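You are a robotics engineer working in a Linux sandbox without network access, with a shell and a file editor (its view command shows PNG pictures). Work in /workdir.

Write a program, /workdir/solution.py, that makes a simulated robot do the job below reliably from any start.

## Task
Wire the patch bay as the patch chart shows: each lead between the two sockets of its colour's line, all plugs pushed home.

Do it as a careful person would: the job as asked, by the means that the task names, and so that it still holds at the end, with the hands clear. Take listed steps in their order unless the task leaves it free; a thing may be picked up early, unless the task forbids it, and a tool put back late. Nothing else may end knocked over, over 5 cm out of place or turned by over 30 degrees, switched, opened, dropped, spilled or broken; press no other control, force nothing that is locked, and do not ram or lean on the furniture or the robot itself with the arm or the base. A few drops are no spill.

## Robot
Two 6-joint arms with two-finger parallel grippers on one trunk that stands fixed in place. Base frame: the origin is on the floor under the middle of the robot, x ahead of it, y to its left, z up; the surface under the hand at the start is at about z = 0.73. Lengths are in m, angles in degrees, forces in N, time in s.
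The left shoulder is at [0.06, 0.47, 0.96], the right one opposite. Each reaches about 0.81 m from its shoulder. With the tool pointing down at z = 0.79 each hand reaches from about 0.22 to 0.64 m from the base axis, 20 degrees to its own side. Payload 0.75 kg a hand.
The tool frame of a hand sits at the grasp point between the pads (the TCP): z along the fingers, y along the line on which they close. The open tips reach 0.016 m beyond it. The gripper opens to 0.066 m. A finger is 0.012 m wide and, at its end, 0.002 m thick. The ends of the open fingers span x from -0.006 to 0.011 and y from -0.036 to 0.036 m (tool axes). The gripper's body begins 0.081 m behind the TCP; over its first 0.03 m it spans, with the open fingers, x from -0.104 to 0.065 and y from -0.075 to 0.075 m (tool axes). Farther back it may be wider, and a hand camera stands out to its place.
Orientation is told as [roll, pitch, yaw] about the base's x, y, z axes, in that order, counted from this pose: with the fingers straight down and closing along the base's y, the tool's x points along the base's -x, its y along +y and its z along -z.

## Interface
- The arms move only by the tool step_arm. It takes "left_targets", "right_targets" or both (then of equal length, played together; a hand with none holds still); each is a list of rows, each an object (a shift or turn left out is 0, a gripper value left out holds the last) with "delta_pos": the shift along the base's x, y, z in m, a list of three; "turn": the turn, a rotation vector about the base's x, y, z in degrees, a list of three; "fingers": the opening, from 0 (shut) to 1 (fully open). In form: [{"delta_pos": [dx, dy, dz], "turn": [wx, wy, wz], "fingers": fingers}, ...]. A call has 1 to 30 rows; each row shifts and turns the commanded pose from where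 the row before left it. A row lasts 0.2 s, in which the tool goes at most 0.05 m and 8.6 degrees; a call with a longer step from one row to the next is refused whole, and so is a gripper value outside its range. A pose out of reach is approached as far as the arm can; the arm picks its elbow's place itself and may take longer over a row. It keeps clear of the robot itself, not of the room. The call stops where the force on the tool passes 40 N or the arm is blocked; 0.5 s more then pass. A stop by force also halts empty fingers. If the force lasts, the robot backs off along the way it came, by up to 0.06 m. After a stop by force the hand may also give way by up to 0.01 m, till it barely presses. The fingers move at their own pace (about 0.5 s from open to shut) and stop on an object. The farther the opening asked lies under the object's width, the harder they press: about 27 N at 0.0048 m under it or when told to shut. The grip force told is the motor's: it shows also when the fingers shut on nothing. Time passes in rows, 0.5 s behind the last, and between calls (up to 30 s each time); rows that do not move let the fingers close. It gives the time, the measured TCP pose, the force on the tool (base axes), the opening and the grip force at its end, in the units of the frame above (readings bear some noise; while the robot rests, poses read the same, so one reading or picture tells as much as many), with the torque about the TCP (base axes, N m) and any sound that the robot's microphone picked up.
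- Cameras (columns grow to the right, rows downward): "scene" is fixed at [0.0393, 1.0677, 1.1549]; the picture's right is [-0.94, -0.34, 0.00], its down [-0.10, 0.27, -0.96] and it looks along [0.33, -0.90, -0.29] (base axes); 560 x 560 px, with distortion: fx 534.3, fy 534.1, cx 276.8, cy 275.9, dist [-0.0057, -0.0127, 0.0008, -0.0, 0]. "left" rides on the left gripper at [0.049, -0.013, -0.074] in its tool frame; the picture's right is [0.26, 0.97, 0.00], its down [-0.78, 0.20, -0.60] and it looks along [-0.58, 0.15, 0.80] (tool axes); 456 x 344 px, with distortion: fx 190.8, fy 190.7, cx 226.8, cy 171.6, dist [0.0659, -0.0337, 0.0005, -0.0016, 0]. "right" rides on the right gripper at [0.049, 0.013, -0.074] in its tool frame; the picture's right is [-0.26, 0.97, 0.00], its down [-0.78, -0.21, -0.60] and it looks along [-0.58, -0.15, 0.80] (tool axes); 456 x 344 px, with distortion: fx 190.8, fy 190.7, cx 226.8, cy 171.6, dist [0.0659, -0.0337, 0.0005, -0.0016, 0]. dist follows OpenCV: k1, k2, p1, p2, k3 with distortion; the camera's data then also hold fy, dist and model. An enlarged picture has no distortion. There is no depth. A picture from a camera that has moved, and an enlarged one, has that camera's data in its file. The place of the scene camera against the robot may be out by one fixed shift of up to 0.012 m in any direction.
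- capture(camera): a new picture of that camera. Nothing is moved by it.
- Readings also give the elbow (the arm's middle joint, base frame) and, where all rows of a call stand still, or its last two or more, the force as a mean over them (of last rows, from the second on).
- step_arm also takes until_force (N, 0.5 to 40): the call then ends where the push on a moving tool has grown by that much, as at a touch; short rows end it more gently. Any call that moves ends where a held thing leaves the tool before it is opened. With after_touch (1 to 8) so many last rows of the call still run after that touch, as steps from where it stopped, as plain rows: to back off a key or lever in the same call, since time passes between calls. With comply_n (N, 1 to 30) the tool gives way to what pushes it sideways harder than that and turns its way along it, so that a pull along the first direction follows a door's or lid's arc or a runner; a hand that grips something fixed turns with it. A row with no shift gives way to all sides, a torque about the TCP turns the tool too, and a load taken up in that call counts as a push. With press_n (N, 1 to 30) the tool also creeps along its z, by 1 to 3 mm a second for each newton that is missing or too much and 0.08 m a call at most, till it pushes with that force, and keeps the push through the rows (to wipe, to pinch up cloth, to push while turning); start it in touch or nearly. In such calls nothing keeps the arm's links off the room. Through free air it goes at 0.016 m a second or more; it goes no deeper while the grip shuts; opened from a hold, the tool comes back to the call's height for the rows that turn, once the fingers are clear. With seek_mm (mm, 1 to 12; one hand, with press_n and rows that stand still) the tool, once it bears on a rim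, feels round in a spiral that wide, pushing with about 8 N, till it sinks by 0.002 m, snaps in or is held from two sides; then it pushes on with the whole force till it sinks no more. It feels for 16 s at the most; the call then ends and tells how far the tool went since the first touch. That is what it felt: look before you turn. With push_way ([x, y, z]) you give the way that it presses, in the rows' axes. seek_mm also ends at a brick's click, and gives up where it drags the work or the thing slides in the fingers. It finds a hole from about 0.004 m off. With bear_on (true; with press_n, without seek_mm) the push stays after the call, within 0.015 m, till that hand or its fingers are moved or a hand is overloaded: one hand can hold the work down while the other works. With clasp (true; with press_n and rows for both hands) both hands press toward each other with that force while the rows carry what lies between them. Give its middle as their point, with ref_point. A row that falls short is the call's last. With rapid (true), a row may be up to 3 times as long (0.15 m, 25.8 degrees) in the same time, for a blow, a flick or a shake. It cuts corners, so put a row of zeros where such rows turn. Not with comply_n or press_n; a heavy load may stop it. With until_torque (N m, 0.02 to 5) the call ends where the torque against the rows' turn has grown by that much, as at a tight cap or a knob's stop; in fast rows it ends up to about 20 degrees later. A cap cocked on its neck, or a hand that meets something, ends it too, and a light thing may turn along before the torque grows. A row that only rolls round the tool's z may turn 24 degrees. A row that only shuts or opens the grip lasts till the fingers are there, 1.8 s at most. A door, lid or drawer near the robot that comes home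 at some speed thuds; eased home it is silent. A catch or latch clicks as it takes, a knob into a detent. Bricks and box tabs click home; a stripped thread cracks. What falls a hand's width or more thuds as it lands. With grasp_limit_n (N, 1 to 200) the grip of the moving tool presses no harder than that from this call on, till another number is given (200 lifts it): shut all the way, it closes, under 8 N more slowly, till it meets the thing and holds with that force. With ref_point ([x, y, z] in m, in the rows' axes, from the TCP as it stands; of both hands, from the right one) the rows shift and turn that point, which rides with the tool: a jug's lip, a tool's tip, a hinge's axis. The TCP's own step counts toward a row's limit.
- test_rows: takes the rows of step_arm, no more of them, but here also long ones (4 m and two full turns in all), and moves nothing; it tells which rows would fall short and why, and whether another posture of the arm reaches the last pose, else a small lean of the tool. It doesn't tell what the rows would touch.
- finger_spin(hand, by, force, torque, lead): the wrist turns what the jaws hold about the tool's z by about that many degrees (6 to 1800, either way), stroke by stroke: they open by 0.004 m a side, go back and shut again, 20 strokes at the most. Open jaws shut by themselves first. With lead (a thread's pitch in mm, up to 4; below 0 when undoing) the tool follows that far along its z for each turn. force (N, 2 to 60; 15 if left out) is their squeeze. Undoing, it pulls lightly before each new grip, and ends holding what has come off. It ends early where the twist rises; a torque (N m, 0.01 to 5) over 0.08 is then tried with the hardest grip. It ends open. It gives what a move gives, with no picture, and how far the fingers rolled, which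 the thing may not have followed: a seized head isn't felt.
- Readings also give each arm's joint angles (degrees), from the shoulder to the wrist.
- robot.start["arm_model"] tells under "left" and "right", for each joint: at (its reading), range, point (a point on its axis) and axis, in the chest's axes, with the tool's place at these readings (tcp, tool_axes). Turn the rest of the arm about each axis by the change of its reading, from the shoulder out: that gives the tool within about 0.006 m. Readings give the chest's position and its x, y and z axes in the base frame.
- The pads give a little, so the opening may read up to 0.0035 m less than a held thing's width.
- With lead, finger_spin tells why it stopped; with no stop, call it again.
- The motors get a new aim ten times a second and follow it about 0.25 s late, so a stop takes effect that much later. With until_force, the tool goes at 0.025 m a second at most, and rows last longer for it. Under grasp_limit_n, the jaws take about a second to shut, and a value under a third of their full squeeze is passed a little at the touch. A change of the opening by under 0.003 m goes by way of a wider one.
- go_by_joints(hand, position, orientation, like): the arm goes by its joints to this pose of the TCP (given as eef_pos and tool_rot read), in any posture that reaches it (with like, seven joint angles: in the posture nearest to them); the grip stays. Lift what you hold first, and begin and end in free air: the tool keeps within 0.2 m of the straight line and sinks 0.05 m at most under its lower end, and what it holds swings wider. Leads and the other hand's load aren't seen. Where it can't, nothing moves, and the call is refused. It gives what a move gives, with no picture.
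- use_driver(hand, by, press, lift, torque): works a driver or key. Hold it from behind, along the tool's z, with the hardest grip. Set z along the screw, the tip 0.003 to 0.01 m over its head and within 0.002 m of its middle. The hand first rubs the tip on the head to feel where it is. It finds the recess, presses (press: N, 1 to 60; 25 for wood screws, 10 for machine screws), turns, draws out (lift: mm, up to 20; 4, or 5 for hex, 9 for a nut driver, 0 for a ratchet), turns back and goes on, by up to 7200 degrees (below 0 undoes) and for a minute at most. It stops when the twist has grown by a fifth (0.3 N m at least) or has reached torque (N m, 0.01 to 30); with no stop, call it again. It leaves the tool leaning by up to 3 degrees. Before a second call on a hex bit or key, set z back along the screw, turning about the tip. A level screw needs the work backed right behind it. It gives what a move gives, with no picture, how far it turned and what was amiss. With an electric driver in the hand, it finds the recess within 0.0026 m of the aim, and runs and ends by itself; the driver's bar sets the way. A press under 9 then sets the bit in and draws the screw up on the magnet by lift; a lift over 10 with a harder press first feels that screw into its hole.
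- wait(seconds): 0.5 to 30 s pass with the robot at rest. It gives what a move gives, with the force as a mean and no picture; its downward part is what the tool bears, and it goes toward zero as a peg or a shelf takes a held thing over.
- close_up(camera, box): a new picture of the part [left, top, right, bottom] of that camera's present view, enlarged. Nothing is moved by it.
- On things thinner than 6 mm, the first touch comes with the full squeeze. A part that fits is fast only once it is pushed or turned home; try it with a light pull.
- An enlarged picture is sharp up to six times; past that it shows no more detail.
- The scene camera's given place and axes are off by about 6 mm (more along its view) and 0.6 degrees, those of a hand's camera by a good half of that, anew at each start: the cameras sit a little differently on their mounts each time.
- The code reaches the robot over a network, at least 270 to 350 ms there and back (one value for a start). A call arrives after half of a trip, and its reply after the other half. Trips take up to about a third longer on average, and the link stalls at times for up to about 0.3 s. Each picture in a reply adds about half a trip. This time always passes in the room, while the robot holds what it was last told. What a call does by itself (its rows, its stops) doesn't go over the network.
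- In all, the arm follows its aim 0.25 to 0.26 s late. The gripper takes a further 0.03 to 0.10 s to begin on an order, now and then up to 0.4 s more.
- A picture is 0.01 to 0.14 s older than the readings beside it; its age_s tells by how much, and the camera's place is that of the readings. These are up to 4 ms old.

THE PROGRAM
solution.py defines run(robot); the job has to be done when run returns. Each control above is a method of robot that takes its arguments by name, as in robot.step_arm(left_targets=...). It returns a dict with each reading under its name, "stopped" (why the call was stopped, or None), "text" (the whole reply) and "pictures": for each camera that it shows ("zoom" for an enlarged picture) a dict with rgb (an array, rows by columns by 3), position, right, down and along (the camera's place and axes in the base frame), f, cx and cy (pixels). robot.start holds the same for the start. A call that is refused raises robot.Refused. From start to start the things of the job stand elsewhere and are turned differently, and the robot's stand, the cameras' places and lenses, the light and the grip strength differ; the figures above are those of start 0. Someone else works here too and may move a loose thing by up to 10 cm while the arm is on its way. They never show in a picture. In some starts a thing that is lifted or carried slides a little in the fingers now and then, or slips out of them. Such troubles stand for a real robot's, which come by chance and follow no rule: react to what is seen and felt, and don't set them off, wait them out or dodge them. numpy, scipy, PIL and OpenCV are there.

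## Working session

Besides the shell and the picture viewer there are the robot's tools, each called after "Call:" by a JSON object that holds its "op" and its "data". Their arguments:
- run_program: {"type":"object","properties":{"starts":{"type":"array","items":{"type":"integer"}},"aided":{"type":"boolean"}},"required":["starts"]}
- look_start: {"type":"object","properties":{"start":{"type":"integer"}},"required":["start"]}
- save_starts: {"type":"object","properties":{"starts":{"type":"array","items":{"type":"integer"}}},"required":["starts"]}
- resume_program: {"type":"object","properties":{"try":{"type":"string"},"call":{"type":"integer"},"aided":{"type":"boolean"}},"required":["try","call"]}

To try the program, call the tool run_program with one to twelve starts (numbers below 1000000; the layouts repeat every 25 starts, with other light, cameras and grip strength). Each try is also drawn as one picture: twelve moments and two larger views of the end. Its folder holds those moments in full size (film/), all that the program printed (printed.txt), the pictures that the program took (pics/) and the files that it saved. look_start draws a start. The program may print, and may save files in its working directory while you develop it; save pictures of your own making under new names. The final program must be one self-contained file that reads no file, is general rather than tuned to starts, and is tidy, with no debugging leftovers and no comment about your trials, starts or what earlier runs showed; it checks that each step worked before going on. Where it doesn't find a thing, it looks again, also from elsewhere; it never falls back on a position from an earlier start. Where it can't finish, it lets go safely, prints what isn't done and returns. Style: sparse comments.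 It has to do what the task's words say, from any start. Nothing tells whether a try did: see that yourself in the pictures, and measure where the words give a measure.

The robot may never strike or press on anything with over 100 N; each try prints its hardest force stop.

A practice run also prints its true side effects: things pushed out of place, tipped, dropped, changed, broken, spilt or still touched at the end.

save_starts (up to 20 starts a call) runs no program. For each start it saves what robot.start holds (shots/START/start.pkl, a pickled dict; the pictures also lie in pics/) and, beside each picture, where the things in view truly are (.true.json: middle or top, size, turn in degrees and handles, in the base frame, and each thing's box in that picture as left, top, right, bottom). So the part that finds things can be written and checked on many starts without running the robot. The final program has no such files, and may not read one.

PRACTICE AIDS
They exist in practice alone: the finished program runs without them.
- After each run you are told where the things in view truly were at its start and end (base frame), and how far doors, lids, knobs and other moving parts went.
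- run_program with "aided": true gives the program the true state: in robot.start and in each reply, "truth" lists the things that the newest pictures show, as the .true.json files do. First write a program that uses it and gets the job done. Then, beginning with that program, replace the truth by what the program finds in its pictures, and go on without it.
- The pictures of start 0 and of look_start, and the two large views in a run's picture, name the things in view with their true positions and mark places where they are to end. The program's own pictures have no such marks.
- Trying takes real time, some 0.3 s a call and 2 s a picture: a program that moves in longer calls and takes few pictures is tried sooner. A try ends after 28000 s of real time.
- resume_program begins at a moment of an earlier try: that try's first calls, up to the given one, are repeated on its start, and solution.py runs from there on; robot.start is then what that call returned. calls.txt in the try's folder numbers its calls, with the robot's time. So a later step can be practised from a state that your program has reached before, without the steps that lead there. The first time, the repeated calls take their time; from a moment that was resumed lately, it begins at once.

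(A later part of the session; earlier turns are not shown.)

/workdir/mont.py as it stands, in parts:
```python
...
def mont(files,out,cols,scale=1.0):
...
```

Call:
{"op": "run_program", "data": {"starts": [51,52,55,56,57,63,65,70,73,87,92,99]}}

```text
start 51: the program ran to its end; ended at 1385 s after 806 calls; force stops 0; side effects: none; picture: runs/021_start51/film.png
truly, at the start (base frame, m): red patch lead middle [0.439, 0.331, 0.733]; red patch plug middle [0.447, 0.23, 0.737], turned 172.0 degrees; red patch plug middle [0.404, 0.236, 0.737], turned 172.0 degrees; yellow patch lead middle [0.332, -0.284, 0.733]; yellow patch plug middle [0.29, -0.193, 0.737], turned 12.0 degrees; yellow patch plug middle [0.332, -0.182, 0.737], turned 12.0 degrees; green patch lead middle [0.505, 0.339, 0.733]; green patch plug middle [0.527, 0.24, 0.737], turned 180.0 degrees; green patch plug middle [0.483, 0.24, 0.737], turned -180.0 degrees; blue patch lead middle [0.358, -0.299, 0.735]; blue patch plug middle [0.392, -0.204, 0.737], turned -30.0 degrees; blue patch plug middle [0.425, -0.225, 0.737], turned -30.0 degrees; orange patch lead middle [0.412, 0.229, 0.735]; orange patch plug middle [0.451, 0.134, 0.737], turned -178.0 degrees; orange patch plug middle [0.407, 0.132, 0.737], turned -178.0 degrees; white patch lead middle [0.371, 0.09, 0.733]
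truly, at the end (base frame, m): red patch lead middle [0.388, 0.084, 0.772]; red patch plug middle [0.483, 0.118, 0.806], turned -87.0 degrees; red patch plug middle [0.486, 0.052, 0.766], turned -88.0 degrees; yellow patch lead middle [0.391, 0.096, 0.774]; yellow patch plug middle [0.484, 0.085, 0.806], turned -88.0 degrees; yellow patch plug middle [0.483, 0.118, 0.766], turned -87.0 degrees; green patch lead middle [0.391, 0.018, 0.772]; green patch plug middle [0.486, 0.052, 0.806], turned -87.0 degrees; green patch plug middle [0.489, -0.014, 0.766], turned -88.0 degrees; blue patch lead middle [0.397, 0.053, 0.774]; blue patch plug middle [0.487, 0.02, 0.806], turned -88.0 degrees; blue patch plug middle [0.484, 0.085, 0.766], turned -87.0 degrees; orange patch lead middle [0.4, -0.07, 0.779]; orange patch plug middle [0.493, -0.112, 0.766], turned -88.0 degrees; orange patch plug middle [0.489, -0.014, 0.806], turned -87.0 degrees; white patch lead middle [0.393, -0.018, 0.772]

start 52: the program ran to its end; ended at 1431 s after 854 calls; force stops 0; side effects: none; picture: runs/021_start52/film.png
truly, at the start (base frame, m): red patch lead middle [0.402, 0.135, 0.733]; red patch plug middle [0.435, 0.039, 0.737], turned -174.0 degrees; red patch plug middle [0.391, 0.034, 0.737], turned -174.0 degrees; yellow patch lead middle [0.305, -0.378, 0.733]; yellow patch plug middle [0.288, -0.278, 0.737], turned -3.0 degrees; yellow patch plug middle [0.332, -0.281, 0.737], turned -3.0 degrees; green patch lead middle [0.498, 0.228, 0.733]; green patch plug middle [0.509, 0.127, 0.737], turned 174.0 degrees; green patch plug middle [0.465, 0.132, 0.737], turned 174.0 degrees; blue patch lead middle [0.468, -0.301, 0.733]; blue patch plug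 middle [0.407, -0.22, 0.737], turned 24.0 degrees; blue patch plug middle [0.447, -0.202, 0.737], turned 24.0 degrees; orange patch lead middle [0.277, 0.196, 0.733]; orange patch plug middle [0.336, 0.114, 0.737], turned -157.0 degrees; orange patch plug middle [0.295, 0.097, 0.737], turned -157.0 degrees; white patch lead middle [0.325, 0.05, 0.733]
truly, at the end (base frame, m): red patch lead middle [0.395, -0.016, 0.775]; red patch plug middle [0.49, 0.02, 0.806], turned -88.0 degrees; red patch plug middle [0.492, -0.045, 0.766], turned -88.0 degrees; yellow patch lead middle [0.397, -0.002, 0.774]; yellow patch plug middle [0.491, -0.012, 0.806], turned -88.0 degrees; yellow patch plug middle [0.49, 0.02, 0.766], turned -87.0 degrees; green patch lead middle [0.397, -0.081, 0.776]; green patch plug middle [0.493, -0.046, 0.806], turned -88.0 degrees; green patch plug middle [0.495, -0.111, 0.766], turned -88.0 degrees; blue patch lead middle [0.402, -0.052, 0.774]; blue patch plug middle [0.494, -0.078, 0.806], turned -88.0 degrees; blue patch plug middle [0.491, -0.013, 0.766], turned -87.0 degrees; orange patch lead middle [0.411, -0.158, 0.772]; orange patch plug middle [0.499, -0.21, 0.766], turned -88.0 degrees; orange patch plug middle [0.495, -0.111, 0.806], turned -88.0 degrees; white patch lead middle [0.402, -0.105, 0.772]

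start 55: the program ran to its end; ended at 1601 s after 954 calls; force stops 0; side effects: none; picture: runs/021_start55/film.png
truly, at the start (base frame, m): red patch lead middle [0.381, 0.193, 0.733]; red patch plug middle [0.394, 0.093, 0.737], turned 175.0 degrees; red patch plug middle [0.35, 0.097, 0.737], turned 175.0 degrees; yellow patch lead middle [0.257, -0.422, 0.733]; yellow patch plug middle [0.257, -0.321, 0.737], turned -13.0 degrees; yellow patch plug middle [0.3, -0.33, 0.737], turned -12.0 degrees; green patch lead middle [0.455, 0.239, 0.733]; green patch plug middle [0.477, 0.14, 0.737], turned 180.0 degrees; green patch plug middle [0.433, 0.14, 0.737], turned -180.0 degrees; blue patch lead middle [0.394, -0.376, 0.733]; blue patch plug middle [0.35, -0.285, 0.737], turned 13.0 degrees; blue patch plug middle [0.393, -0.275, 0.737], turned 13.0 degrees; orange patch lead middle [0.294, 0.162, 0.733]; orange patch plug middle [0.292, 0.061, 0.737], turned 166.0 degrees; orange patch plug middle [0.249, 0.072, 0.737], turned 166.0 degrees; white patch lead middle [0.296, 0.006, 0.733]
truly, at the end (base frame, m): red patch lead middle [0.339, 0.0, 0.774]; red patch plug middle [0.438, 0.024, 0.806], turned -94.0 degrees; red patch plug middle [0.433, -0.041, 0.766], turned -94.0 degrees; yellow patch lead middle [0.343, 0.012, 0.775]; yellow patch plug middle [0.435, -0.008, 0.806], turned -94.0 degrees; yellow patch plug middle [0.438, 0.024, 0.766], turned -93.0 degrees; green patch lead middle [0.335, -0.066, 0.772]; green patch plug middle [0.433, -0.042, 0.806], turned -94.0 degrees; green patch plug middle [0.428, -0.107, 0.766], turned -94.0 degrees; blue patch lead middle [0.344, -0.037, 0.773]; blue patch plug middle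 [0.431, -0.074, 0.806], turned -94.0 degrees; blue patch plug middle [0.435, -0.009, 0.766], turned -93.0 degrees; orange patch lead middle [0.334, -0.149, 0.781]; orange patch plug middle [0.423, -0.206, 0.766], turned -94.0 degrees; orange patch plug middle [0.429, -0.107, 0.806], turned -94.0 degrees; white patch lead middle [0.333, -0.103, 0.772]

start 56: the program ran to its end; ended at 1300 s after 795 calls; force stops 0; side effects: none; picture: runs/021_start56/film.png
truly, at the start (base frame, m): red patch lead middle [0.379, 0.235, 0.736]; red patch plug middle [0.406, 0.145, 0.737], turned -177.0 degrees; red patch plug middle [0.363, 0.142, 0.737], turned -176.0 degrees; yellow patch lead middle [0.346, -0.349, 0.733]; yellow patch plug middle [0.3, -0.259, 0.737], turned 15.0 degrees; yellow patch plug middle [0.343, -0.248, 0.737], turned 15.0 degrees; green patch lead middle [0.458, 0.313, 0.733]; green patch plug middle [0.486, 0.216, 0.737], turned -176.0 degrees; green patch plug middle [0.443, 0.214, 0.737], turned -176.0 degrees; blue patch lead middle [0.385, -0.246, 0.733]; blue patch plug middle [0.366, -0.146, 0.737], turned -4.0 degrees; blue patch plug middle [0.409, -0.149, 0.737], turned -4.0 degrees; orange patch lead middle [0.302, 0.36, 0.733]; orange patch plug middle [0.356, 0.274, 0.737], turned -160.0 degrees; orange patch plug middle [0.315, 0.26, 0.737], turned -160.0 degrees; white patch lead middle [0.358, 0.084, 0.733]
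truly, at the end (base frame, m): red patch lead middle [0.39, 0.075, 0.776]; red patch plug middle [0.48, 0.114, 0.806], turned -87.0 degrees; red patch plug middle [0.483, 0.048, 0.766], turned -87.0 degrees; yellow patch lead middle [0.387, 0.093, 0.776]; yellow patch plug middle [0.481, 0.081, 0.806], turned -87.0 degrees; yellow patch plug middle [0.48, 0.114, 0.766], turned -87.0 degrees; green patch lead middle [0.389, 0.013, 0.772]; green patch plug middle [0.483, 0.048, 0.806], turned -87.0 degrees; green patch plug middle [0.486, -0.018, 0.766], turned -87.0 degrees; blue patch lead middle [0.394, 0.04, 0.773]; blue patch plug middle [0.485, 0.016, 0.806], turned -87.0 degrees; blue patch plug middle [0.481, 0.081, 0.766], turned -87.0 degrees; orange patch lead middle [0.401, -0.069, 0.771]; orange patch plug middle [0.491, -0.116, 0.766], turned -88.0 degrees; orange patch plug middle [0.486, -0.018, 0.806], turned -87.0 degrees; white patch lead middle [0.394, -0.038, 0.771]

start 57: the program ran to its end; ended at 1412 s after 823 calls; force stops 1, the hardest at 40 N; side effects: none; picture: runs/021_start57/film.png
truly, at the start (base frame, m): red patch lead middle [0.435, 0.091, 0.733]; red patch plug middle [0.471, -0.004, 0.737], turned -175.0 degrees; red patch plug middle [0.427, -0.008, 0.737], turned -175.0 degrees; yellow patch lead middle [0.336, -0.425, 0.733]; yellow patch plug middle [0.315, -0.326, 0.737], turned -1.0 degrees; yellow patch plug middle [0.359, -0.327, 0.737], turned -1.0 degrees; green patch lead middle [0.496, 0.184, 0.733]; green patch plug middle [0.516, 0.085, 0.737], turned 179.0 degrees; green patch plug middle [0.472, 0.086, 0.737], turned 179.0 degrees; blue patch lead middle [0.435, -0.41, 0.733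]; blue patch plug middle [0.4, -0.315, 0.737], turned 8.0 degrees; blue patch plug middle [0.443, -0.309, 0.737], turned 8.0 degrees; orange patch lead middle [0.361, 0.148, 0.733]; orange patch plug middle [0.367, 0.047, 0.737], turned 171.0 degrees; orange patch plug middle [0.324, 0.054, 0.737], turned 171.0 degrees; white patch lead middle [0.333, -0.036, 0.733]
truly, at the end (base frame, m): red patch lead middle [0.405, -0.054, 0.775]; red patch plug middle [0.501, -0.019, 0.806], turned -90.0 degrees; red patch plug middle [0.501, -0.085, 0.766], turned -90.0 degrees; yellow patch lead middle [0.408, -0.041, 0.774]; yellow patch plug middle [0.501, -0.052, 0.806], turned -90.0 degrees; yellow patch plug middle [0.501, -0.019, 0.766], turned -90.0 degrees; green patch lead middle [0.404, -0.115, 0.773]; green patch plug middle [0.501, -0.085, 0.806], turned -90.0 degrees; green patch plug middle [0.501, -0.151, 0.766], turned -90.0 degrees; blue patch lead middle [0.41, -0.086, 0.775]; blue patch plug middle [0.501, -0.118, 0.806], turned -91.0 degrees; blue patch plug middle [0.501, -0.052, 0.766], turned -90.0 degrees; orange patch lead middle [0.415, -0.196, 0.775]; orange patch plug middle [0.5, -0.25, 0.766], turned -91.0 degrees; orange patch plug middle [0.5, -0.151, 0.806], turned -90.0 degrees; white patch lead middle [0.405, -0.155, 0.771]

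start 63: the program ran to its end; ended at 1351 s after 758 calls; force stops 0; side effects: none; picture: runs/021_start63/film.png
truly, at the start (base frame, m): red patch lead middle [0.417, 0.243, 0.733]; red patch plug middle [0.445, 0.146, 0.737], turned -176.0 degrees; red patch plug middle [0.402, 0.143, 0.737], turned -176.0 degrees; yellow patch lead middle [0.3, -0.33, 0.733]; yellow patch plug middle [0.287, -0.23, 0.737], turned -6.0 degrees; yellow patch plug middle [0.331, -0.234, 0.737], turned -6.0 degrees; green patch lead middle [0.489, 0.353, 0.733]; green patch plug middle [0.521, 0.257, 0.737], turned -174.0 degrees; green patch plug middle [0.477, 0.253, 0.737], turned -174.0 degrees; blue patch lead middle [0.448, -0.281, 0.733]; blue patch plug middle [0.388, -0.199, 0.737], turned 23.0 degrees; blue patch plug middle [0.429, -0.182, 0.737], turned 23.0 degrees; orange patch lead middle [0.404, 0.365, 0.733]; orange patch plug middle [0.413, 0.264, 0.737], turned 172.0 degrees; orange patch plug middle [0.371, 0.27, 0.737], turned 173.0 degrees; white patch lead middle [0.378, 0.106, 0.733]
truly, at the end (base frame, m): red patch lead middle [0.385, 0.084, 0.775]; red patch plug middle [0.48, 0.12, 0.806], turned -87.0 degrees; red patch plug middle [0.483, 0.055, 0.766], turned -87.0 degrees; yellow patch lead middle [0.387, 0.096, 0.775]; yellow patch plug middle [0.481, 0.088, 0.806], turned -87.0 degrees; yellow patch plug middle [0.48, 0.12, 0.766], turned -87.0 degrees; green patch lead middle [0.389, 0.019, 0.772]; green patch plug middle [0.483, 0.055, 0.806], turned -87.0 degrees; green patch plug middle [0.486, -0.011, 0.766], turned -87.0 degrees; blue patch lead middle [0.393, 0.049, 0.773]; blue patch plug middle [0.485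, 0.022, 0.806], turned -87.0 degrees; blue patch plug middle [0.481, 0.087, 0.766], turned -87.0 degrees; orange patch lead middle [0.398, -0.066, 0.772]; orange patch plug middle [0.491, -0.11, 0.766], turned -87.0 degrees; orange patch plug middle [0.486, -0.011, 0.806], turned -87.0 degrees; white patch lead middle [0.395, -0.035, 0.771]

start 65: the program ran to its end; ended at 1596 s after 889 calls; force stops 2, the hardest at 43 N; side effects: none; picture: runs/021_start65/film.png
truly, at the start (base frame, m): red patch lead middle [0.318, 0.236, 0.733]; red patch plug middle [0.377, 0.154, 0.737], turned -158.0 degrees; red patch plug middle [0.336, 0.137, 0.737], turned -157.0 degrees; yellow patch lead middle [0.355, -0.185, 0.733]; yellow patch plug middle [0.356, -0.108, 0.737], turned 14.0 degrees; yellow patch plug middle [0.399, -0.097, 0.737], turned 14.0 degrees; green patch lead middle [0.393, 0.349, 0.733]; green patch plug middle [0.411, 0.249, 0.737], turned 178.0 degrees; green patch plug middle [0.367, 0.251, 0.737], turned 178.0 degrees; blue patch lead middle [0.376, -0.333, 0.735]; blue patch plug middle [0.34, -0.237, 0.737], turned 10.0 degrees; blue patch plug middle [0.376, -0.234, 0.737], turned 11.0 degrees; orange patch lead middle [0.254, 0.267, 0.735]; orange patch plug middle [0.279, 0.17, 0.738], turned -176.0 degrees; orange patch plug middle [0.242, 0.167, 0.737], turned -175.0 degrees; white patch lead middle [0.292, 0.101, 0.733]
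truly, at the end (base frame, m): red patch lead middle [0.352, 0.093, 0.772]; red patch plug middle [0.448, 0.125, 0.806], turned -89.0 degrees; red patch plug middle [0.448, 0.059, 0.766], turned -89.0 degrees; yellow patch lead middle [0.376, 0.142, 0.806]; yellow patch plug middle [0.448, 0.092, 0.806], turned -89.0 degrees; yellow patch plug middle [0.448, 0.125, 0.766], turned -89.0 degrees; green patch lead middle [0.353, 0.029, 0.771]; green patch plug middle [0.448, 0.059, 0.806], turned -89.0 degrees; green patch plug middle [0.449, -0.007, 0.766], turned -89.0 degrees; blue patch lead middle [0.359, 0.059, 0.773]; blue patch plug middle [0.449, 0.026, 0.806], turned -90.0 degrees; blue patch plug middle [0.448, 0.092, 0.766], turned -89.0 degrees; orange patch lead middle [0.364, -0.055, 0.771]; orange patch plug middle [0.45, -0.106, 0.766], turned -90.0 degrees; orange patch plug middle [0.449, -0.007, 0.806], turned -89.0 degrees; white patch lead middle [0.359, -0.025, 0.77]

start 70: the program ran to its end; ended at 1367 s after 805 calls; force stops 0; side effects: none; picture: runs/021_start70/film.png
truly, at the start (base frame, m): red patch lead middle [0.452, 0.362, 0.737]; red patch plug middle [0.454, 0.265, 0.738], turned 8.0 degrees; red patch plug middle [0.385, 0.299, 0.737], turned -53.0 degrees; yellow patch lead middle [0.331, -0.328, 0.733]; yellow patch plug middle [0.314, -0.227, 0.737], turned -1.0 degrees; yellow patch plug middle [0.356, -0.231, 0.737], turned -2.0 degrees; green patch lead middle [0.42, 0.219, 0.733]; green patch plug middle [0.412, 0.155, 0.737], turned -163.0 degrees; green patch plug middle [0.37, 0.142, 0.737], turned -163.0 degrees; blue patch lead middle [0.434, -0.309, 0.737]; blue patch plug middle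 [0.421, -0.213, 0.737], turned -166.0 degrees; blue patch plug middle [0.463, -0.22, 0.739], turned 155.0 degrees; orange patch lead middle [0.341, 0.341, 0.733]; orange patch plug middle [0.34, 0.239, 0.737], turned 168.0 degrees; orange patch plug middle [0.297, 0.25, 0.737], turned 166.0 degrees; white patch lead middle [0.353, 0.001, 0.733]
truly, at the end (base frame, m): red patch lead middle [0.402, 0.119, 0.765]; red patch plug middle [0.482, 0.065, 0.766], turned 86.0 degrees; red patch plug middle [0.487, 0.131, 0.806], turned 86.0 degrees; yellow patch lead middle [0.393, 0.12, 0.774]; yellow patch plug middle [0.485, 0.098, 0.806], turned -94.0 degrees; yellow patch plug middle [0.487, 0.131, 0.766], turned -94.0 degrees; green patch lead middle [0.404, 0.073, 0.773]; green patch plug middle [0.482, 0.065, 0.806], turned -94.0 degrees; green patch plug middle [0.478, -0.001, 0.766], turned -94.0 degrees; blue patch lead middle [0.392, 0.068, 0.778]; blue patch plug middle [0.484, 0.098, 0.766], turned 87.0 degrees; blue patch plug middle [0.48, 0.032, 0.806], turned 86.0 degrees; orange patch lead middle [0.39, -0.04, 0.774]; orange patch plug middle [0.471, -0.099, 0.766], turned -94.0 degrees; orange patch plug middle [0.478, -0.001, 0.806], turned -94.0 degrees; white patch lead middle [0.383, 0.004, 0.768]

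start 73: the program ran to its end; ended at 1541 s after 882 calls; force stops 0; side effects: none; picture: runs/021_start73/film.png
truly, at the start (base frame, m): red patch lead middle [0.37, 0.305, 0.733]; red patch plug middle [0.394, 0.207, 0.737], turned -179.0 degrees; red patch plug middle [0.35, 0.206, 0.737], turned -179.0 degrees; yellow patch lead middle [0.3, -0.322, 0.733]; yellow patch plug middle [0.273, -0.224, 0.737], turned 3.0 degrees; yellow patch plug middle [0.317, -0.222, 0.737], turned 3.0 degrees; green patch lead middle [0.455, 0.289, 0.733]; green patch plug middle [0.477, 0.19, 0.737], turned 180.0 degrees; green patch plug middle [0.433, 0.19, 0.737], turned -180.0 degrees; blue patch lead middle [0.361, -0.387, 0.733]; blue patch plug middle [0.354, -0.286, 0.737], turned -9.0 degrees; blue patch plug middle [0.398, -0.293, 0.737], turned -8.0 degrees; orange patch lead middle [0.375, 0.181, 0.738]; orange patch plug middle [0.411, 0.083, 0.737], turned 169.0 degrees; orange patch plug middle [0.367, 0.091, 0.737], turned 169.0 degrees; white patch lead middle [0.35, 0.048, 0.733]
truly, at the end (base frame, m): red patch lead middle [0.354, 0.049, 0.771]; red patch plug middle [0.45, 0.08, 0.806], turned -90.0 degrees; red patch plug middle [0.45, 0.014, 0.766], turned -90.0 degrees; yellow patch lead middle [0.358, 0.062, 0.772]; yellow patch plug middle [0.45, 0.047, 0.806], turned -90.0 degrees; yellow patch plug middle [0.45, 0.08, 0.766], turned -90.0 degrees; green patch lead middle [0.354, -0.017, 0.775]; green patch plug middle [0.45, 0.014, 0.806], turned -90.0 degrees; green patch plug middle [0.45, -0.052, 0.766], turned -90.0 degrees; blue patch lead middle [0.36, 0.013, 0.774]; blue patch plug middle [0.45, -0.019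, 0.806], turned -90.0 degrees; blue patch plug middle [0.45, 0.047, 0.766], turned -89.0 degrees; orange patch lead middle [0.361, -0.115, 0.793]; orange patch plug middle [0.451, -0.151, 0.766], turned -90.0 degrees; orange patch plug middle [0.45, -0.052, 0.806], turned -90.0 degrees; white patch lead middle [0.36, -0.075, 0.772]

start 87: the program ran to its end; ended at 1464 s after 875 calls; force stops 0; side effects: none; picture: runs/021_start87/film.png
truly, at the start (base frame, m): red patch lead middle [0.4, 0.376, 0.733]; red patch plug middle [0.434, 0.281, 0.737], turned -174.0 degrees; red patch plug middle [0.39, 0.276, 0.737], turned -173.0 degrees; yellow patch lead middle [0.314, -0.285, 0.733]; yellow patch plug middle [0.286, -0.188, 0.737], turned 4.0 degrees; yellow patch plug middle [0.329, -0.185, 0.737], turned 4.0 degrees; green patch lead middle [0.411, 0.23, 0.733]; green patch plug middle [0.416, 0.162, 0.737], turned -155.0 degrees; green patch plug middle [0.377, 0.144, 0.737], turned -155.0 degrees; blue patch lead middle [0.403, -0.342, 0.735]; blue patch plug middle [0.392, -0.239, 0.737], turned -4.0 degrees; blue patch plug middle [0.433, -0.247, 0.737], turned -6.0 degrees; orange patch lead middle [0.304, 0.31, 0.733]; orange patch plug middle [0.324, 0.21, 0.737], turned 179.0 degrees; orange patch plug middle [0.28, 0.211, 0.737], turned 179.0 degrees; white patch lead middle [0.441, -0.043, 0.733]
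truly, at the end (base frame, m): red patch lead middle [0.377, 0.1, 0.774]; red patch plug middle [0.474, 0.128, 0.806], turned -92.0 degrees; red patch plug middle [0.471, 0.062, 0.766], turned -92.0 degrees; yellow patch lead middle [0.38, 0.111, 0.773]; yellow patch plug middle [0.473, 0.095, 0.806], turned -92.0 degrees; yellow patch plug middle [0.474, 0.128, 0.766], turned -92.0 degrees; green patch lead middle [0.388, 0.065, 0.776]; green patch plug middle [0.472, 0.062, 0.806], turned -92.0 degrees; green patch plug middle [0.469, -0.004, 0.766], turned -92.0 degrees; blue patch lead middle [0.382, 0.067, 0.774]; blue patch plug middle [0.47, 0.029, 0.806], turned -93.0 degrees; blue patch plug middle [0.472, 0.095, 0.766], turned -92.0 degrees; orange patch lead middle [0.375, -0.051, 0.779]; orange patch plug middle [0.465, -0.102, 0.766], turned -93.0 degrees; orange patch plug middle [0.469, -0.004, 0.806], turned -92.0 degrees; white patch lead middle [0.373, -0.005, 0.772]

start 92: the program ran to its end; ended at 1458 s after 826 calls; force stops 0; side effects: none; picture: runs/021_start92/film.png
truly, at the start (base frame, m): red patch lead middle [0.395, 0.349, 0.733]; red patch plug middle [0.392, 0.24, 0.737], turned 171.0 degrees; red patch plug middle [0.347, 0.267, 0.737], turned 164.0 degrees; yellow patch lead middle [0.267, -0.277, 0.733]; yellow patch plug middle [0.26, -0.176, 0.737], turned -9.0 degrees; yellow patch plug middle [0.303, -0.182, 0.737], turned -8.0 degrees; green patch lead middle [0.417, 0.207, 0.733]; green patch plug middle [0.372, 0.119, 0.737], turned 145.0 degrees; green patch plug middle [0.337, 0.144, 0.737], turned 145.0 degrees; blue patch lead middle [0.368, -0.293, 0.733]; blue patch plug middle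 [0.34, -0.196, 0.737], turned 3.0 degrees; blue patch plug middle [0.384, -0.194, 0.737], turned 3.0 degrees; orange patch lead middle [0.273, 0.329, 0.733]; orange patch plug middle [0.281, 0.23, 0.737], turned 174.0 degrees; white patch lead middle [0.361, 0.052, 0.733]; white patch plug middle [0.402, -0.04, 0.737], turned -168.0 degrees
truly, at the end (base frame, m): red patch lead middle [0.354, 0.099, 0.772]; red patch plug middle [0.45, 0.13, 0.806], turned -90.0 degrees; red patch plug middle [0.45, 0.064, 0.766], turned -90.0 degrees; yellow patch lead middle [0.357, 0.112, 0.772]; yellow patch plug middle [0.45, 0.097, 0.806], turned -90.0 degrees; yellow patch plug middle [0.45, 0.13, 0.766], turned -90.0 degrees; green patch lead middle [0.356, 0.041, 0.771]; green patch plug middle [0.45, 0.064, 0.806], turned -90.0 degrees; green patch plug middle [0.451, -0.002, 0.766], turned -90.0 degrees; blue patch lead middle [0.361, 0.066, 0.772]; blue patch plug middle [0.451, 0.032, 0.806], turned -90.0 degrees; blue patch plug middle [0.45, 0.097, 0.766], turned -89.0 degrees; orange patch lead middle [0.365, -0.048, 0.775]; orange patch plug middle [0.451, -0.1, 0.766], turned -90.0 degrees; orange patch plug middle [0.451, -0.002, 0.806], turned -89.0 degrees; white patch lead middle [0.355, -0.005, 0.77]

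start 99: the program ran to its end; ended at 1247 s after 747 calls; force stops 0; side effects: none; picture: runs/021_start99/film.png
truly, at the start (base frame, m): red patch lead middle [0.395, 0.321, 0.733]; red patch plug middle [0.437, 0.229, 0.737], turned -168.0 degrees; red patch plug middle [0.394, 0.22, 0.737], turned -168.0 degrees; yellow patch lead middle [0.341, -0.328, 0.733]; yellow patch plug middle [0.323, -0.228, 0.737], turned -2.0 degrees; yellow patch plug middle [0.367, -0.23, 0.737], turned -2.0 degrees; green patch lead middle [0.49, 0.352, 0.733]; green patch plug middle [0.521, 0.256, 0.737], turned -174.0 degrees; green patch plug middle [0.477, 0.252, 0.737], turned -174.0 degrees; blue patch lead middle [0.424, -0.282, 0.733]; blue patch plug middle [0.404, -0.183, 0.737], turned -1.0 degrees; blue patch plug middle [0.448, -0.184, 0.737], turned -1.0 degrees; orange patch lead middle [0.295, 0.299, 0.733]; orange patch plug middle [0.329, 0.204, 0.737], turned -173.0 degrees; orange patch plug middle [0.285, 0.198, 0.737], turned -173.0 degrees; white patch lead middle [0.292, -0.019, 0.733]
truly, at the end (base frame, m): red patch lead middle [0.389, 0.102, 0.775]; red patch plug middle [0.488, 0.127, 0.806], turned -94.0 degrees; red patch plug middle [0.483, 0.061, 0.766], turned -94.0 degrees; yellow patch lead middle [0.393, 0.112, 0.774]; yellow patch plug middle [0.485, 0.094, 0.806], turned -94.0 degrees; yellow patch plug middle [0.488, 0.127, 0.766], turned -94.0 degrees; green patch lead middle [0.385, 0.038, 0.771]; green patch plug middle [0.483, 0.061, 0.806], turned -94.0 degrees; green patch plug middle [0.478, -0.005, 0.766], turned -94.0 degrees; blue patch lead middle [0.393, 0.067, 0.774]; blue patch plug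 middle [0.48, 0.028, 0.806], turned -95.0 degrees; blue patch plug middle [0.485, 0.094, 0.766], turned -94.0 degrees; orange patch lead middle [0.382, -0.047, 0.779]; orange patch plug middle [0.47, -0.103, 0.766], turned -95.0 degrees; orange patch plug middle [0.478, -0.005, 0.806], turned -94.0 degrees; white patch lead middle [0.384, 0.003, 0.766]
```

```bash
cd /workdir; cmp solution.py old/sol_021.py && echo same; ls -d runs/021_*; for d in runs/021_start*; do echo "$d: printed=$(wc -c < $d/printed.txt) pics=$(ls $d/pics/*.png | wc -l) last=$(ls $d/pics/*.png | tail -3 | xargs -n1 basename | tr '\n' ' ')"; done; cat mont.py
```

```text
same
runs/021_start51
runs/021_start52
runs/021_start55
runs/021_start56
runs/021_start57
runs/021_start63
runs/021_start65
runs/021_start70
runs/021_start73
runs/021_start87
runs/021_start92
runs/021_start99
runs/021_start51: printed=0 pics=239 last=860_zoom.png 861_zoom.png 864_zoom.png 
runs/021_start52: printed=0 pics=249 last=911_zoom.png 912_zoom.png 915_zoom.png 
runs/021_start55: printed=0 pics=298 last=988_zoom.png 992_zoom.png 995_zoom.png 
runs/021_start56: printed=0 pics=244 last=849_zoom.png 850_zoom.png 853_zoom.png 
runs/021_start57: printed=0 pics=245 last=879_zoom.png 880_zoom.png 883_zoom.png 
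runs/021_start63: printed=0 pics=224 last=813_zoom.png 814_zoom.png 817_zoom.png 
runs/021_start65: printed=0 pics=254 last=946_zoom.png 947_zoom.png 950_zoom.png 
runs/021_start70: printed=0 pics=236 last=859_zoom.png 860_zoom.png 864_zoom.png 
runs/021_start73: printed=0 pics=262 last=938_zoom.png 939_zoom.png 942_zoom.png 
runs/021_start87: printed=0 pics=266 last=931_zoom.png 932_zoom.png 935_zoom.png 
runs/021_start92: printed=0 pics=243 last=883_zoom.png 884_zoom.png 887_zoom.png 
runs/021_start99: printed=0 pics=226 last=801_zoom.png 802_zoom.png 805_zoom.png 
import sys,cv2,numpy as np
def mont(files,out,cols,scale=1.0):
    ims=[cv2.imread(f) if isinstance(f,str) else f for f in files]
    ims=[cv2.resize(i,None,fx=scale,fy=scale,interpolation=cv2.INTER_CUBIC if scale>1 else cv2.INTER_AREA) for i in ims]
    h=max(i.shape[0] for i in ims);w=max(i.shape[1] for i in ims)
    rows=(len(ims)+cols-1)//cols
    M=np.zeros((rows*h,cols*w,3),np.uint8)
    for k,i in enumerate(ims):
        M[k//cols*h:k//cols*h+i.shape[0],k%cols*w:k%cols*w+i.shape[1]]=i
    cv2.imwrite(out,M)
if __name__=='__main__':
    mont(sys.argv[4:],sys.argv[1],int(sys.argv[2]),float(sys.argv[3]))
```

```bash
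cd /workdir; python3 - <<'E'
import glob,cv2,numpy as np
from mont import mont
ims=[]
for d in sorted(glob.glob('runs/021_start*')):
    f=sorted(glob.glob(d+'/pics/*_zoom.png'),key=lambda s:int(s.split('/')[-1].split('_')[0]))[-1]
    im=cv2.rotate(cv2.imread(f),cv2.ROTATE_180).copy()
    print(f,im.shape)
    cv2.putText(im,d[-2:],(10,30),0,1,(0,255,255),2)
    ims.append(im)
mont(ims[:6],'v/a.png',3,0.9)
mont(ims[6:],'v/b.png',3,0.9)
E
ls runs/021_start51 runs/021_start51/film
```

```text
runs/021_start51/pics/864_zoom.png (347, 456, 3)
runs/021_start52/pics/915_zoom.png (347, 456, 3)
runs/021_start55/pics/1017_zoom.png (347, 456, 3)
runs/021_start56/pics/853_zoom.png (347, 456, 3)
runs/021_start57/pics/883_zoom.png (347, 456, 3)
runs/021_start63/pics/817_zoom.png (347, 456, 3)
runs/021_start65/pics/950_zoom.png (347, 456, 3)
runs/021_start70/pics/864_zoom.png (347, 456, 3)
runs/021_start73/pics/942_zoom.png (347, 456, 3)
runs/021_start87/pics/935_zoom.png (347, 456, 3)
runs/021_start92/pics/887_zoom.png (347, 456, 3)
runs/021_start99/pics/805_zoom.png (347, 456, 3)
runs/021_start51:
calls.txt
film
film.png
pics
printed.txt
solution.py

runs/021_start51/film:
00_0s.png
01_36s.png
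02_92s.png
03_142s.png
04_208s.png
05_290s.png
06_478s.png
07_678s.png
08_839s.png
09_980s.png
10_1207s.png
11_1385s.png
```

View /workdir/v/a.png

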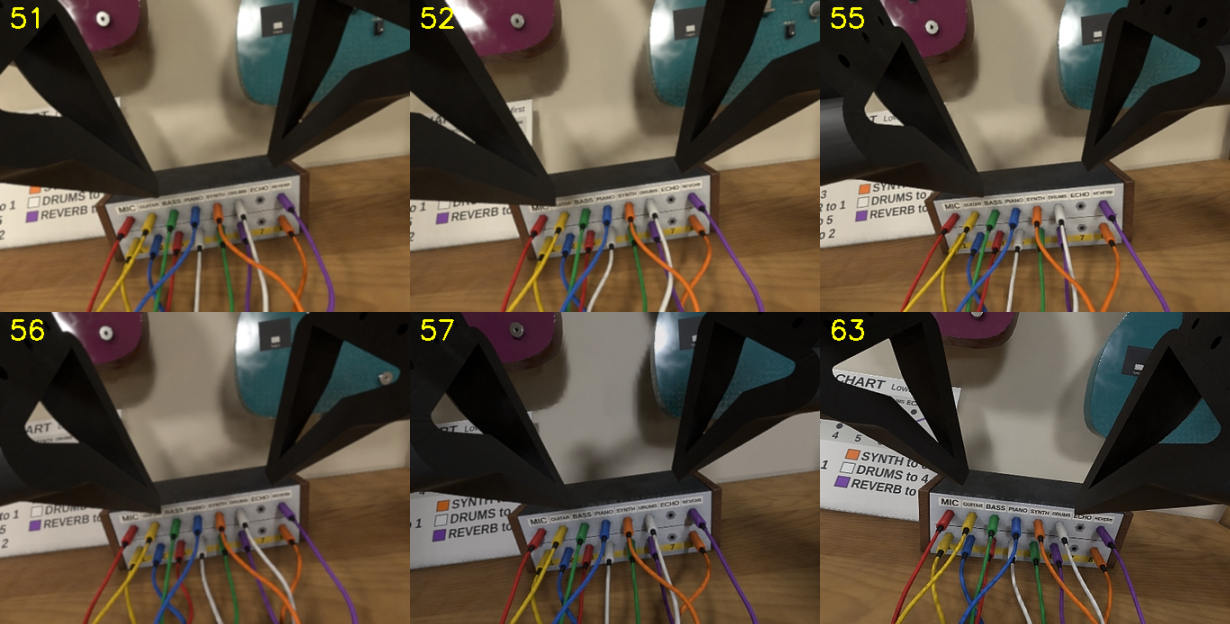

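View /workdir/v/b.png

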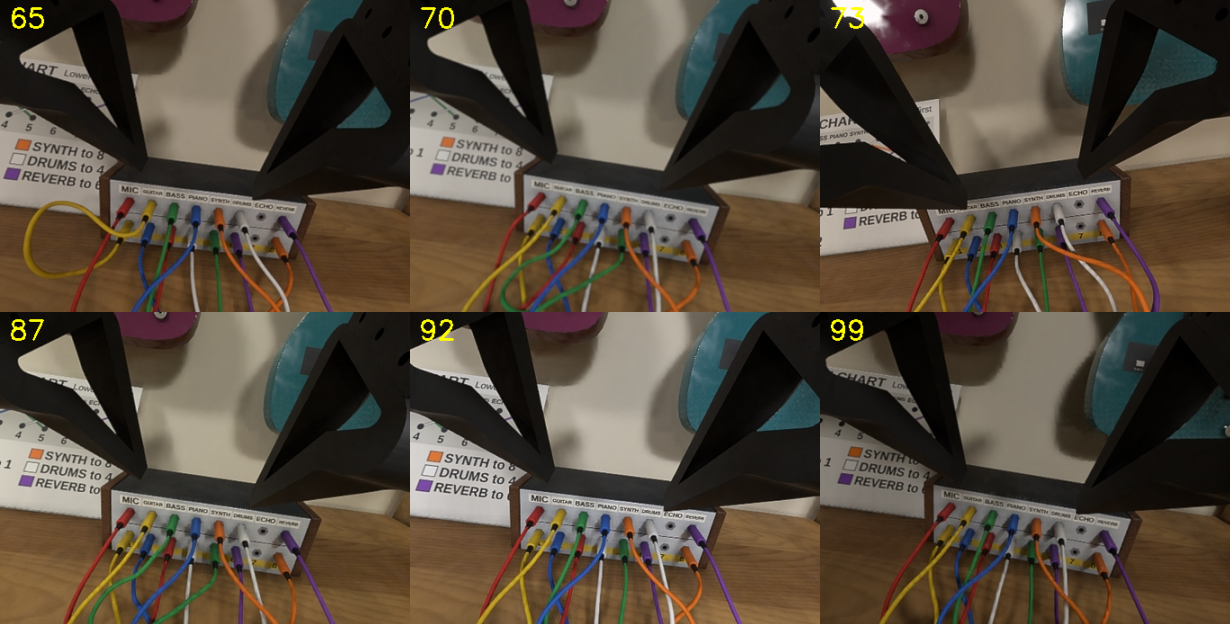

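```bash
cd /workdir; python3 - <<'E'
import glob,cv2,numpy as np
from mont import mont
ims=[]
for d in sorted(glob.glob('runs/021_start*')):
    f=sorted(glob.glob(d+'/pics/*_zoom.png'),key=lambda s:int(s.split('/')[-1].split('_')[0]))[-1]
    im=cv2.rotate(cv2.imread(f),cv2.ROTATE_180)[190:300,110:360].copy()
    im=cv2.resize(im,None,fx=2.6,fy=2.6,interpolation=cv2.INTER_CUBIC)
    im=(255*(im/255.)**0.7).astype(np.uint8)
    cv2.putText(im,d[-2:],(10,30),0,1,(0,255,255),2)
    ims.append(im)
mont(ims[:6],'v/a.png',2,1.0)
mont(ims[6:],'v/b.png',2,1.0)
E
head -c 1500 runs/021_start51/calls.txt; echo; tail -n 12 runs/021_start51/calls.txt; for d in runs/021_start*; do echo "$d thud=$(grep -ci thud $d/calls.txt) left=$(grep -ci 'left the\|slip' $d/calls.txt) n=$(wc -l < $d/calls.txt)"; done
```

```text
1 1.7 s step_arm
2 4.3 s step_arm
3 7.2 s step_arm
4 7.5 s capture
5 9.3 s step_arm
6 9.6 s close_up
7 11.2 s step_arm
8 11.6 s close_up
9 13.3 s step_arm
10 13.7 s close_up
11 15.9 s step_arm
12 16.2 s close_up
13 18.2 s step_arm
14 18.5 s close_up
15 20.7 s step_arm
16 21.1 s close_up
17 24.8 s step_arm
18 25.1 s close_up
19 27.6 s step_arm
20 27.9 s close_up
21 29.7 s step_arm
22 30.0 s close_up
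23 33.1 s step_arm
24 35.9 s step_arm
25 36.2 s capture
26 38.0 s step_arm
27 38.4 s close_up
28 40.0 s step_arm
29 40.3 s close_up
30 42.4 s step_arm
31 42.7 s close_up
32 45.0 s step_arm
33 45.3 s close_up
34 47.4 s step_arm
35 47.7 s close_up
36 49.9 s step_arm
37 50.2 s close_up
38 53.7 s step_arm
39 54.0 s close_up
40 56.3 s step_arm
41 56.6 s close_up
42 58.4 s step_arm
43 58.7 s close_up
44 61.8 s step_arm
45 62.1 s capture
46 62.6 s close_up
47 66.8 s step_arm
48 68.2 s step_arm
49 68.5 s close_up
50 69.0 s close_up
51 69.5 s close_up
52 69.9 s close_up
53 80.2 s step_arm
54 80.5 s close_up
55 82.8 s step_arm
56 83.8 s step_arm
57 85.0 s step_arm
58 86.5 s step_arm
59 91.8 s step_arm
60 94.1 s wait
61 98.4 s step_arm
62 99.8 s step_arm
63 101.0 s step_arm
64 102.5 s step_arm
65 107.5 s step_arm
66 108.7 s step_arm
67 109.1 s close_up
68 109.5 s close_up
69 110.0 s close_up
70 110.4 s close_up
71 119.3 s step_arm
72 119.6 s close_up
73 121.7 s step_arm
74 122.9 s step_arm
75 124.1 s step_arm
76 125.6 s step_arm
77 132.6 s step_arm
78 135.4 s step_arm
79 137.8 s wait
80 142.0
795 1367.0 s step_arm
796 1368.6 s step_arm
797 1370.2 s step_arm
798 1371.4 s step_arm
799 1372.8 s step_arm
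800 1374.3 s step_arm
801 1374.6 s close_up
802 1375.1 s close_up
803 1378.0 s step_arm
804 1380.8 s step_arm
805 1381.1 s close_up
806 1384.5 s step_arm
runs/021_start51 thud=0 left=0 n=806
runs/021_start52 thud=0 left=0 n=854
runs/021_start55 thud=0 left=0 n=954
runs/021_start56 thud=0 left=0 n=795
runs/021_start57 thud=0 left=0 n=823
runs/021_start63 thud=0 left=0 n=758
runs/021_start65 thud=0 left=0 n=889
runs/021_start70 thud=0 left=0 n=805
runs/021_start73 thud=0 left=0 n=882
runs/021_start87 thud=0 left=0 n=875
runs/021_start92 thud=0 left=0 n=826
runs/021_start99 thud=0 left=0 n=747
```

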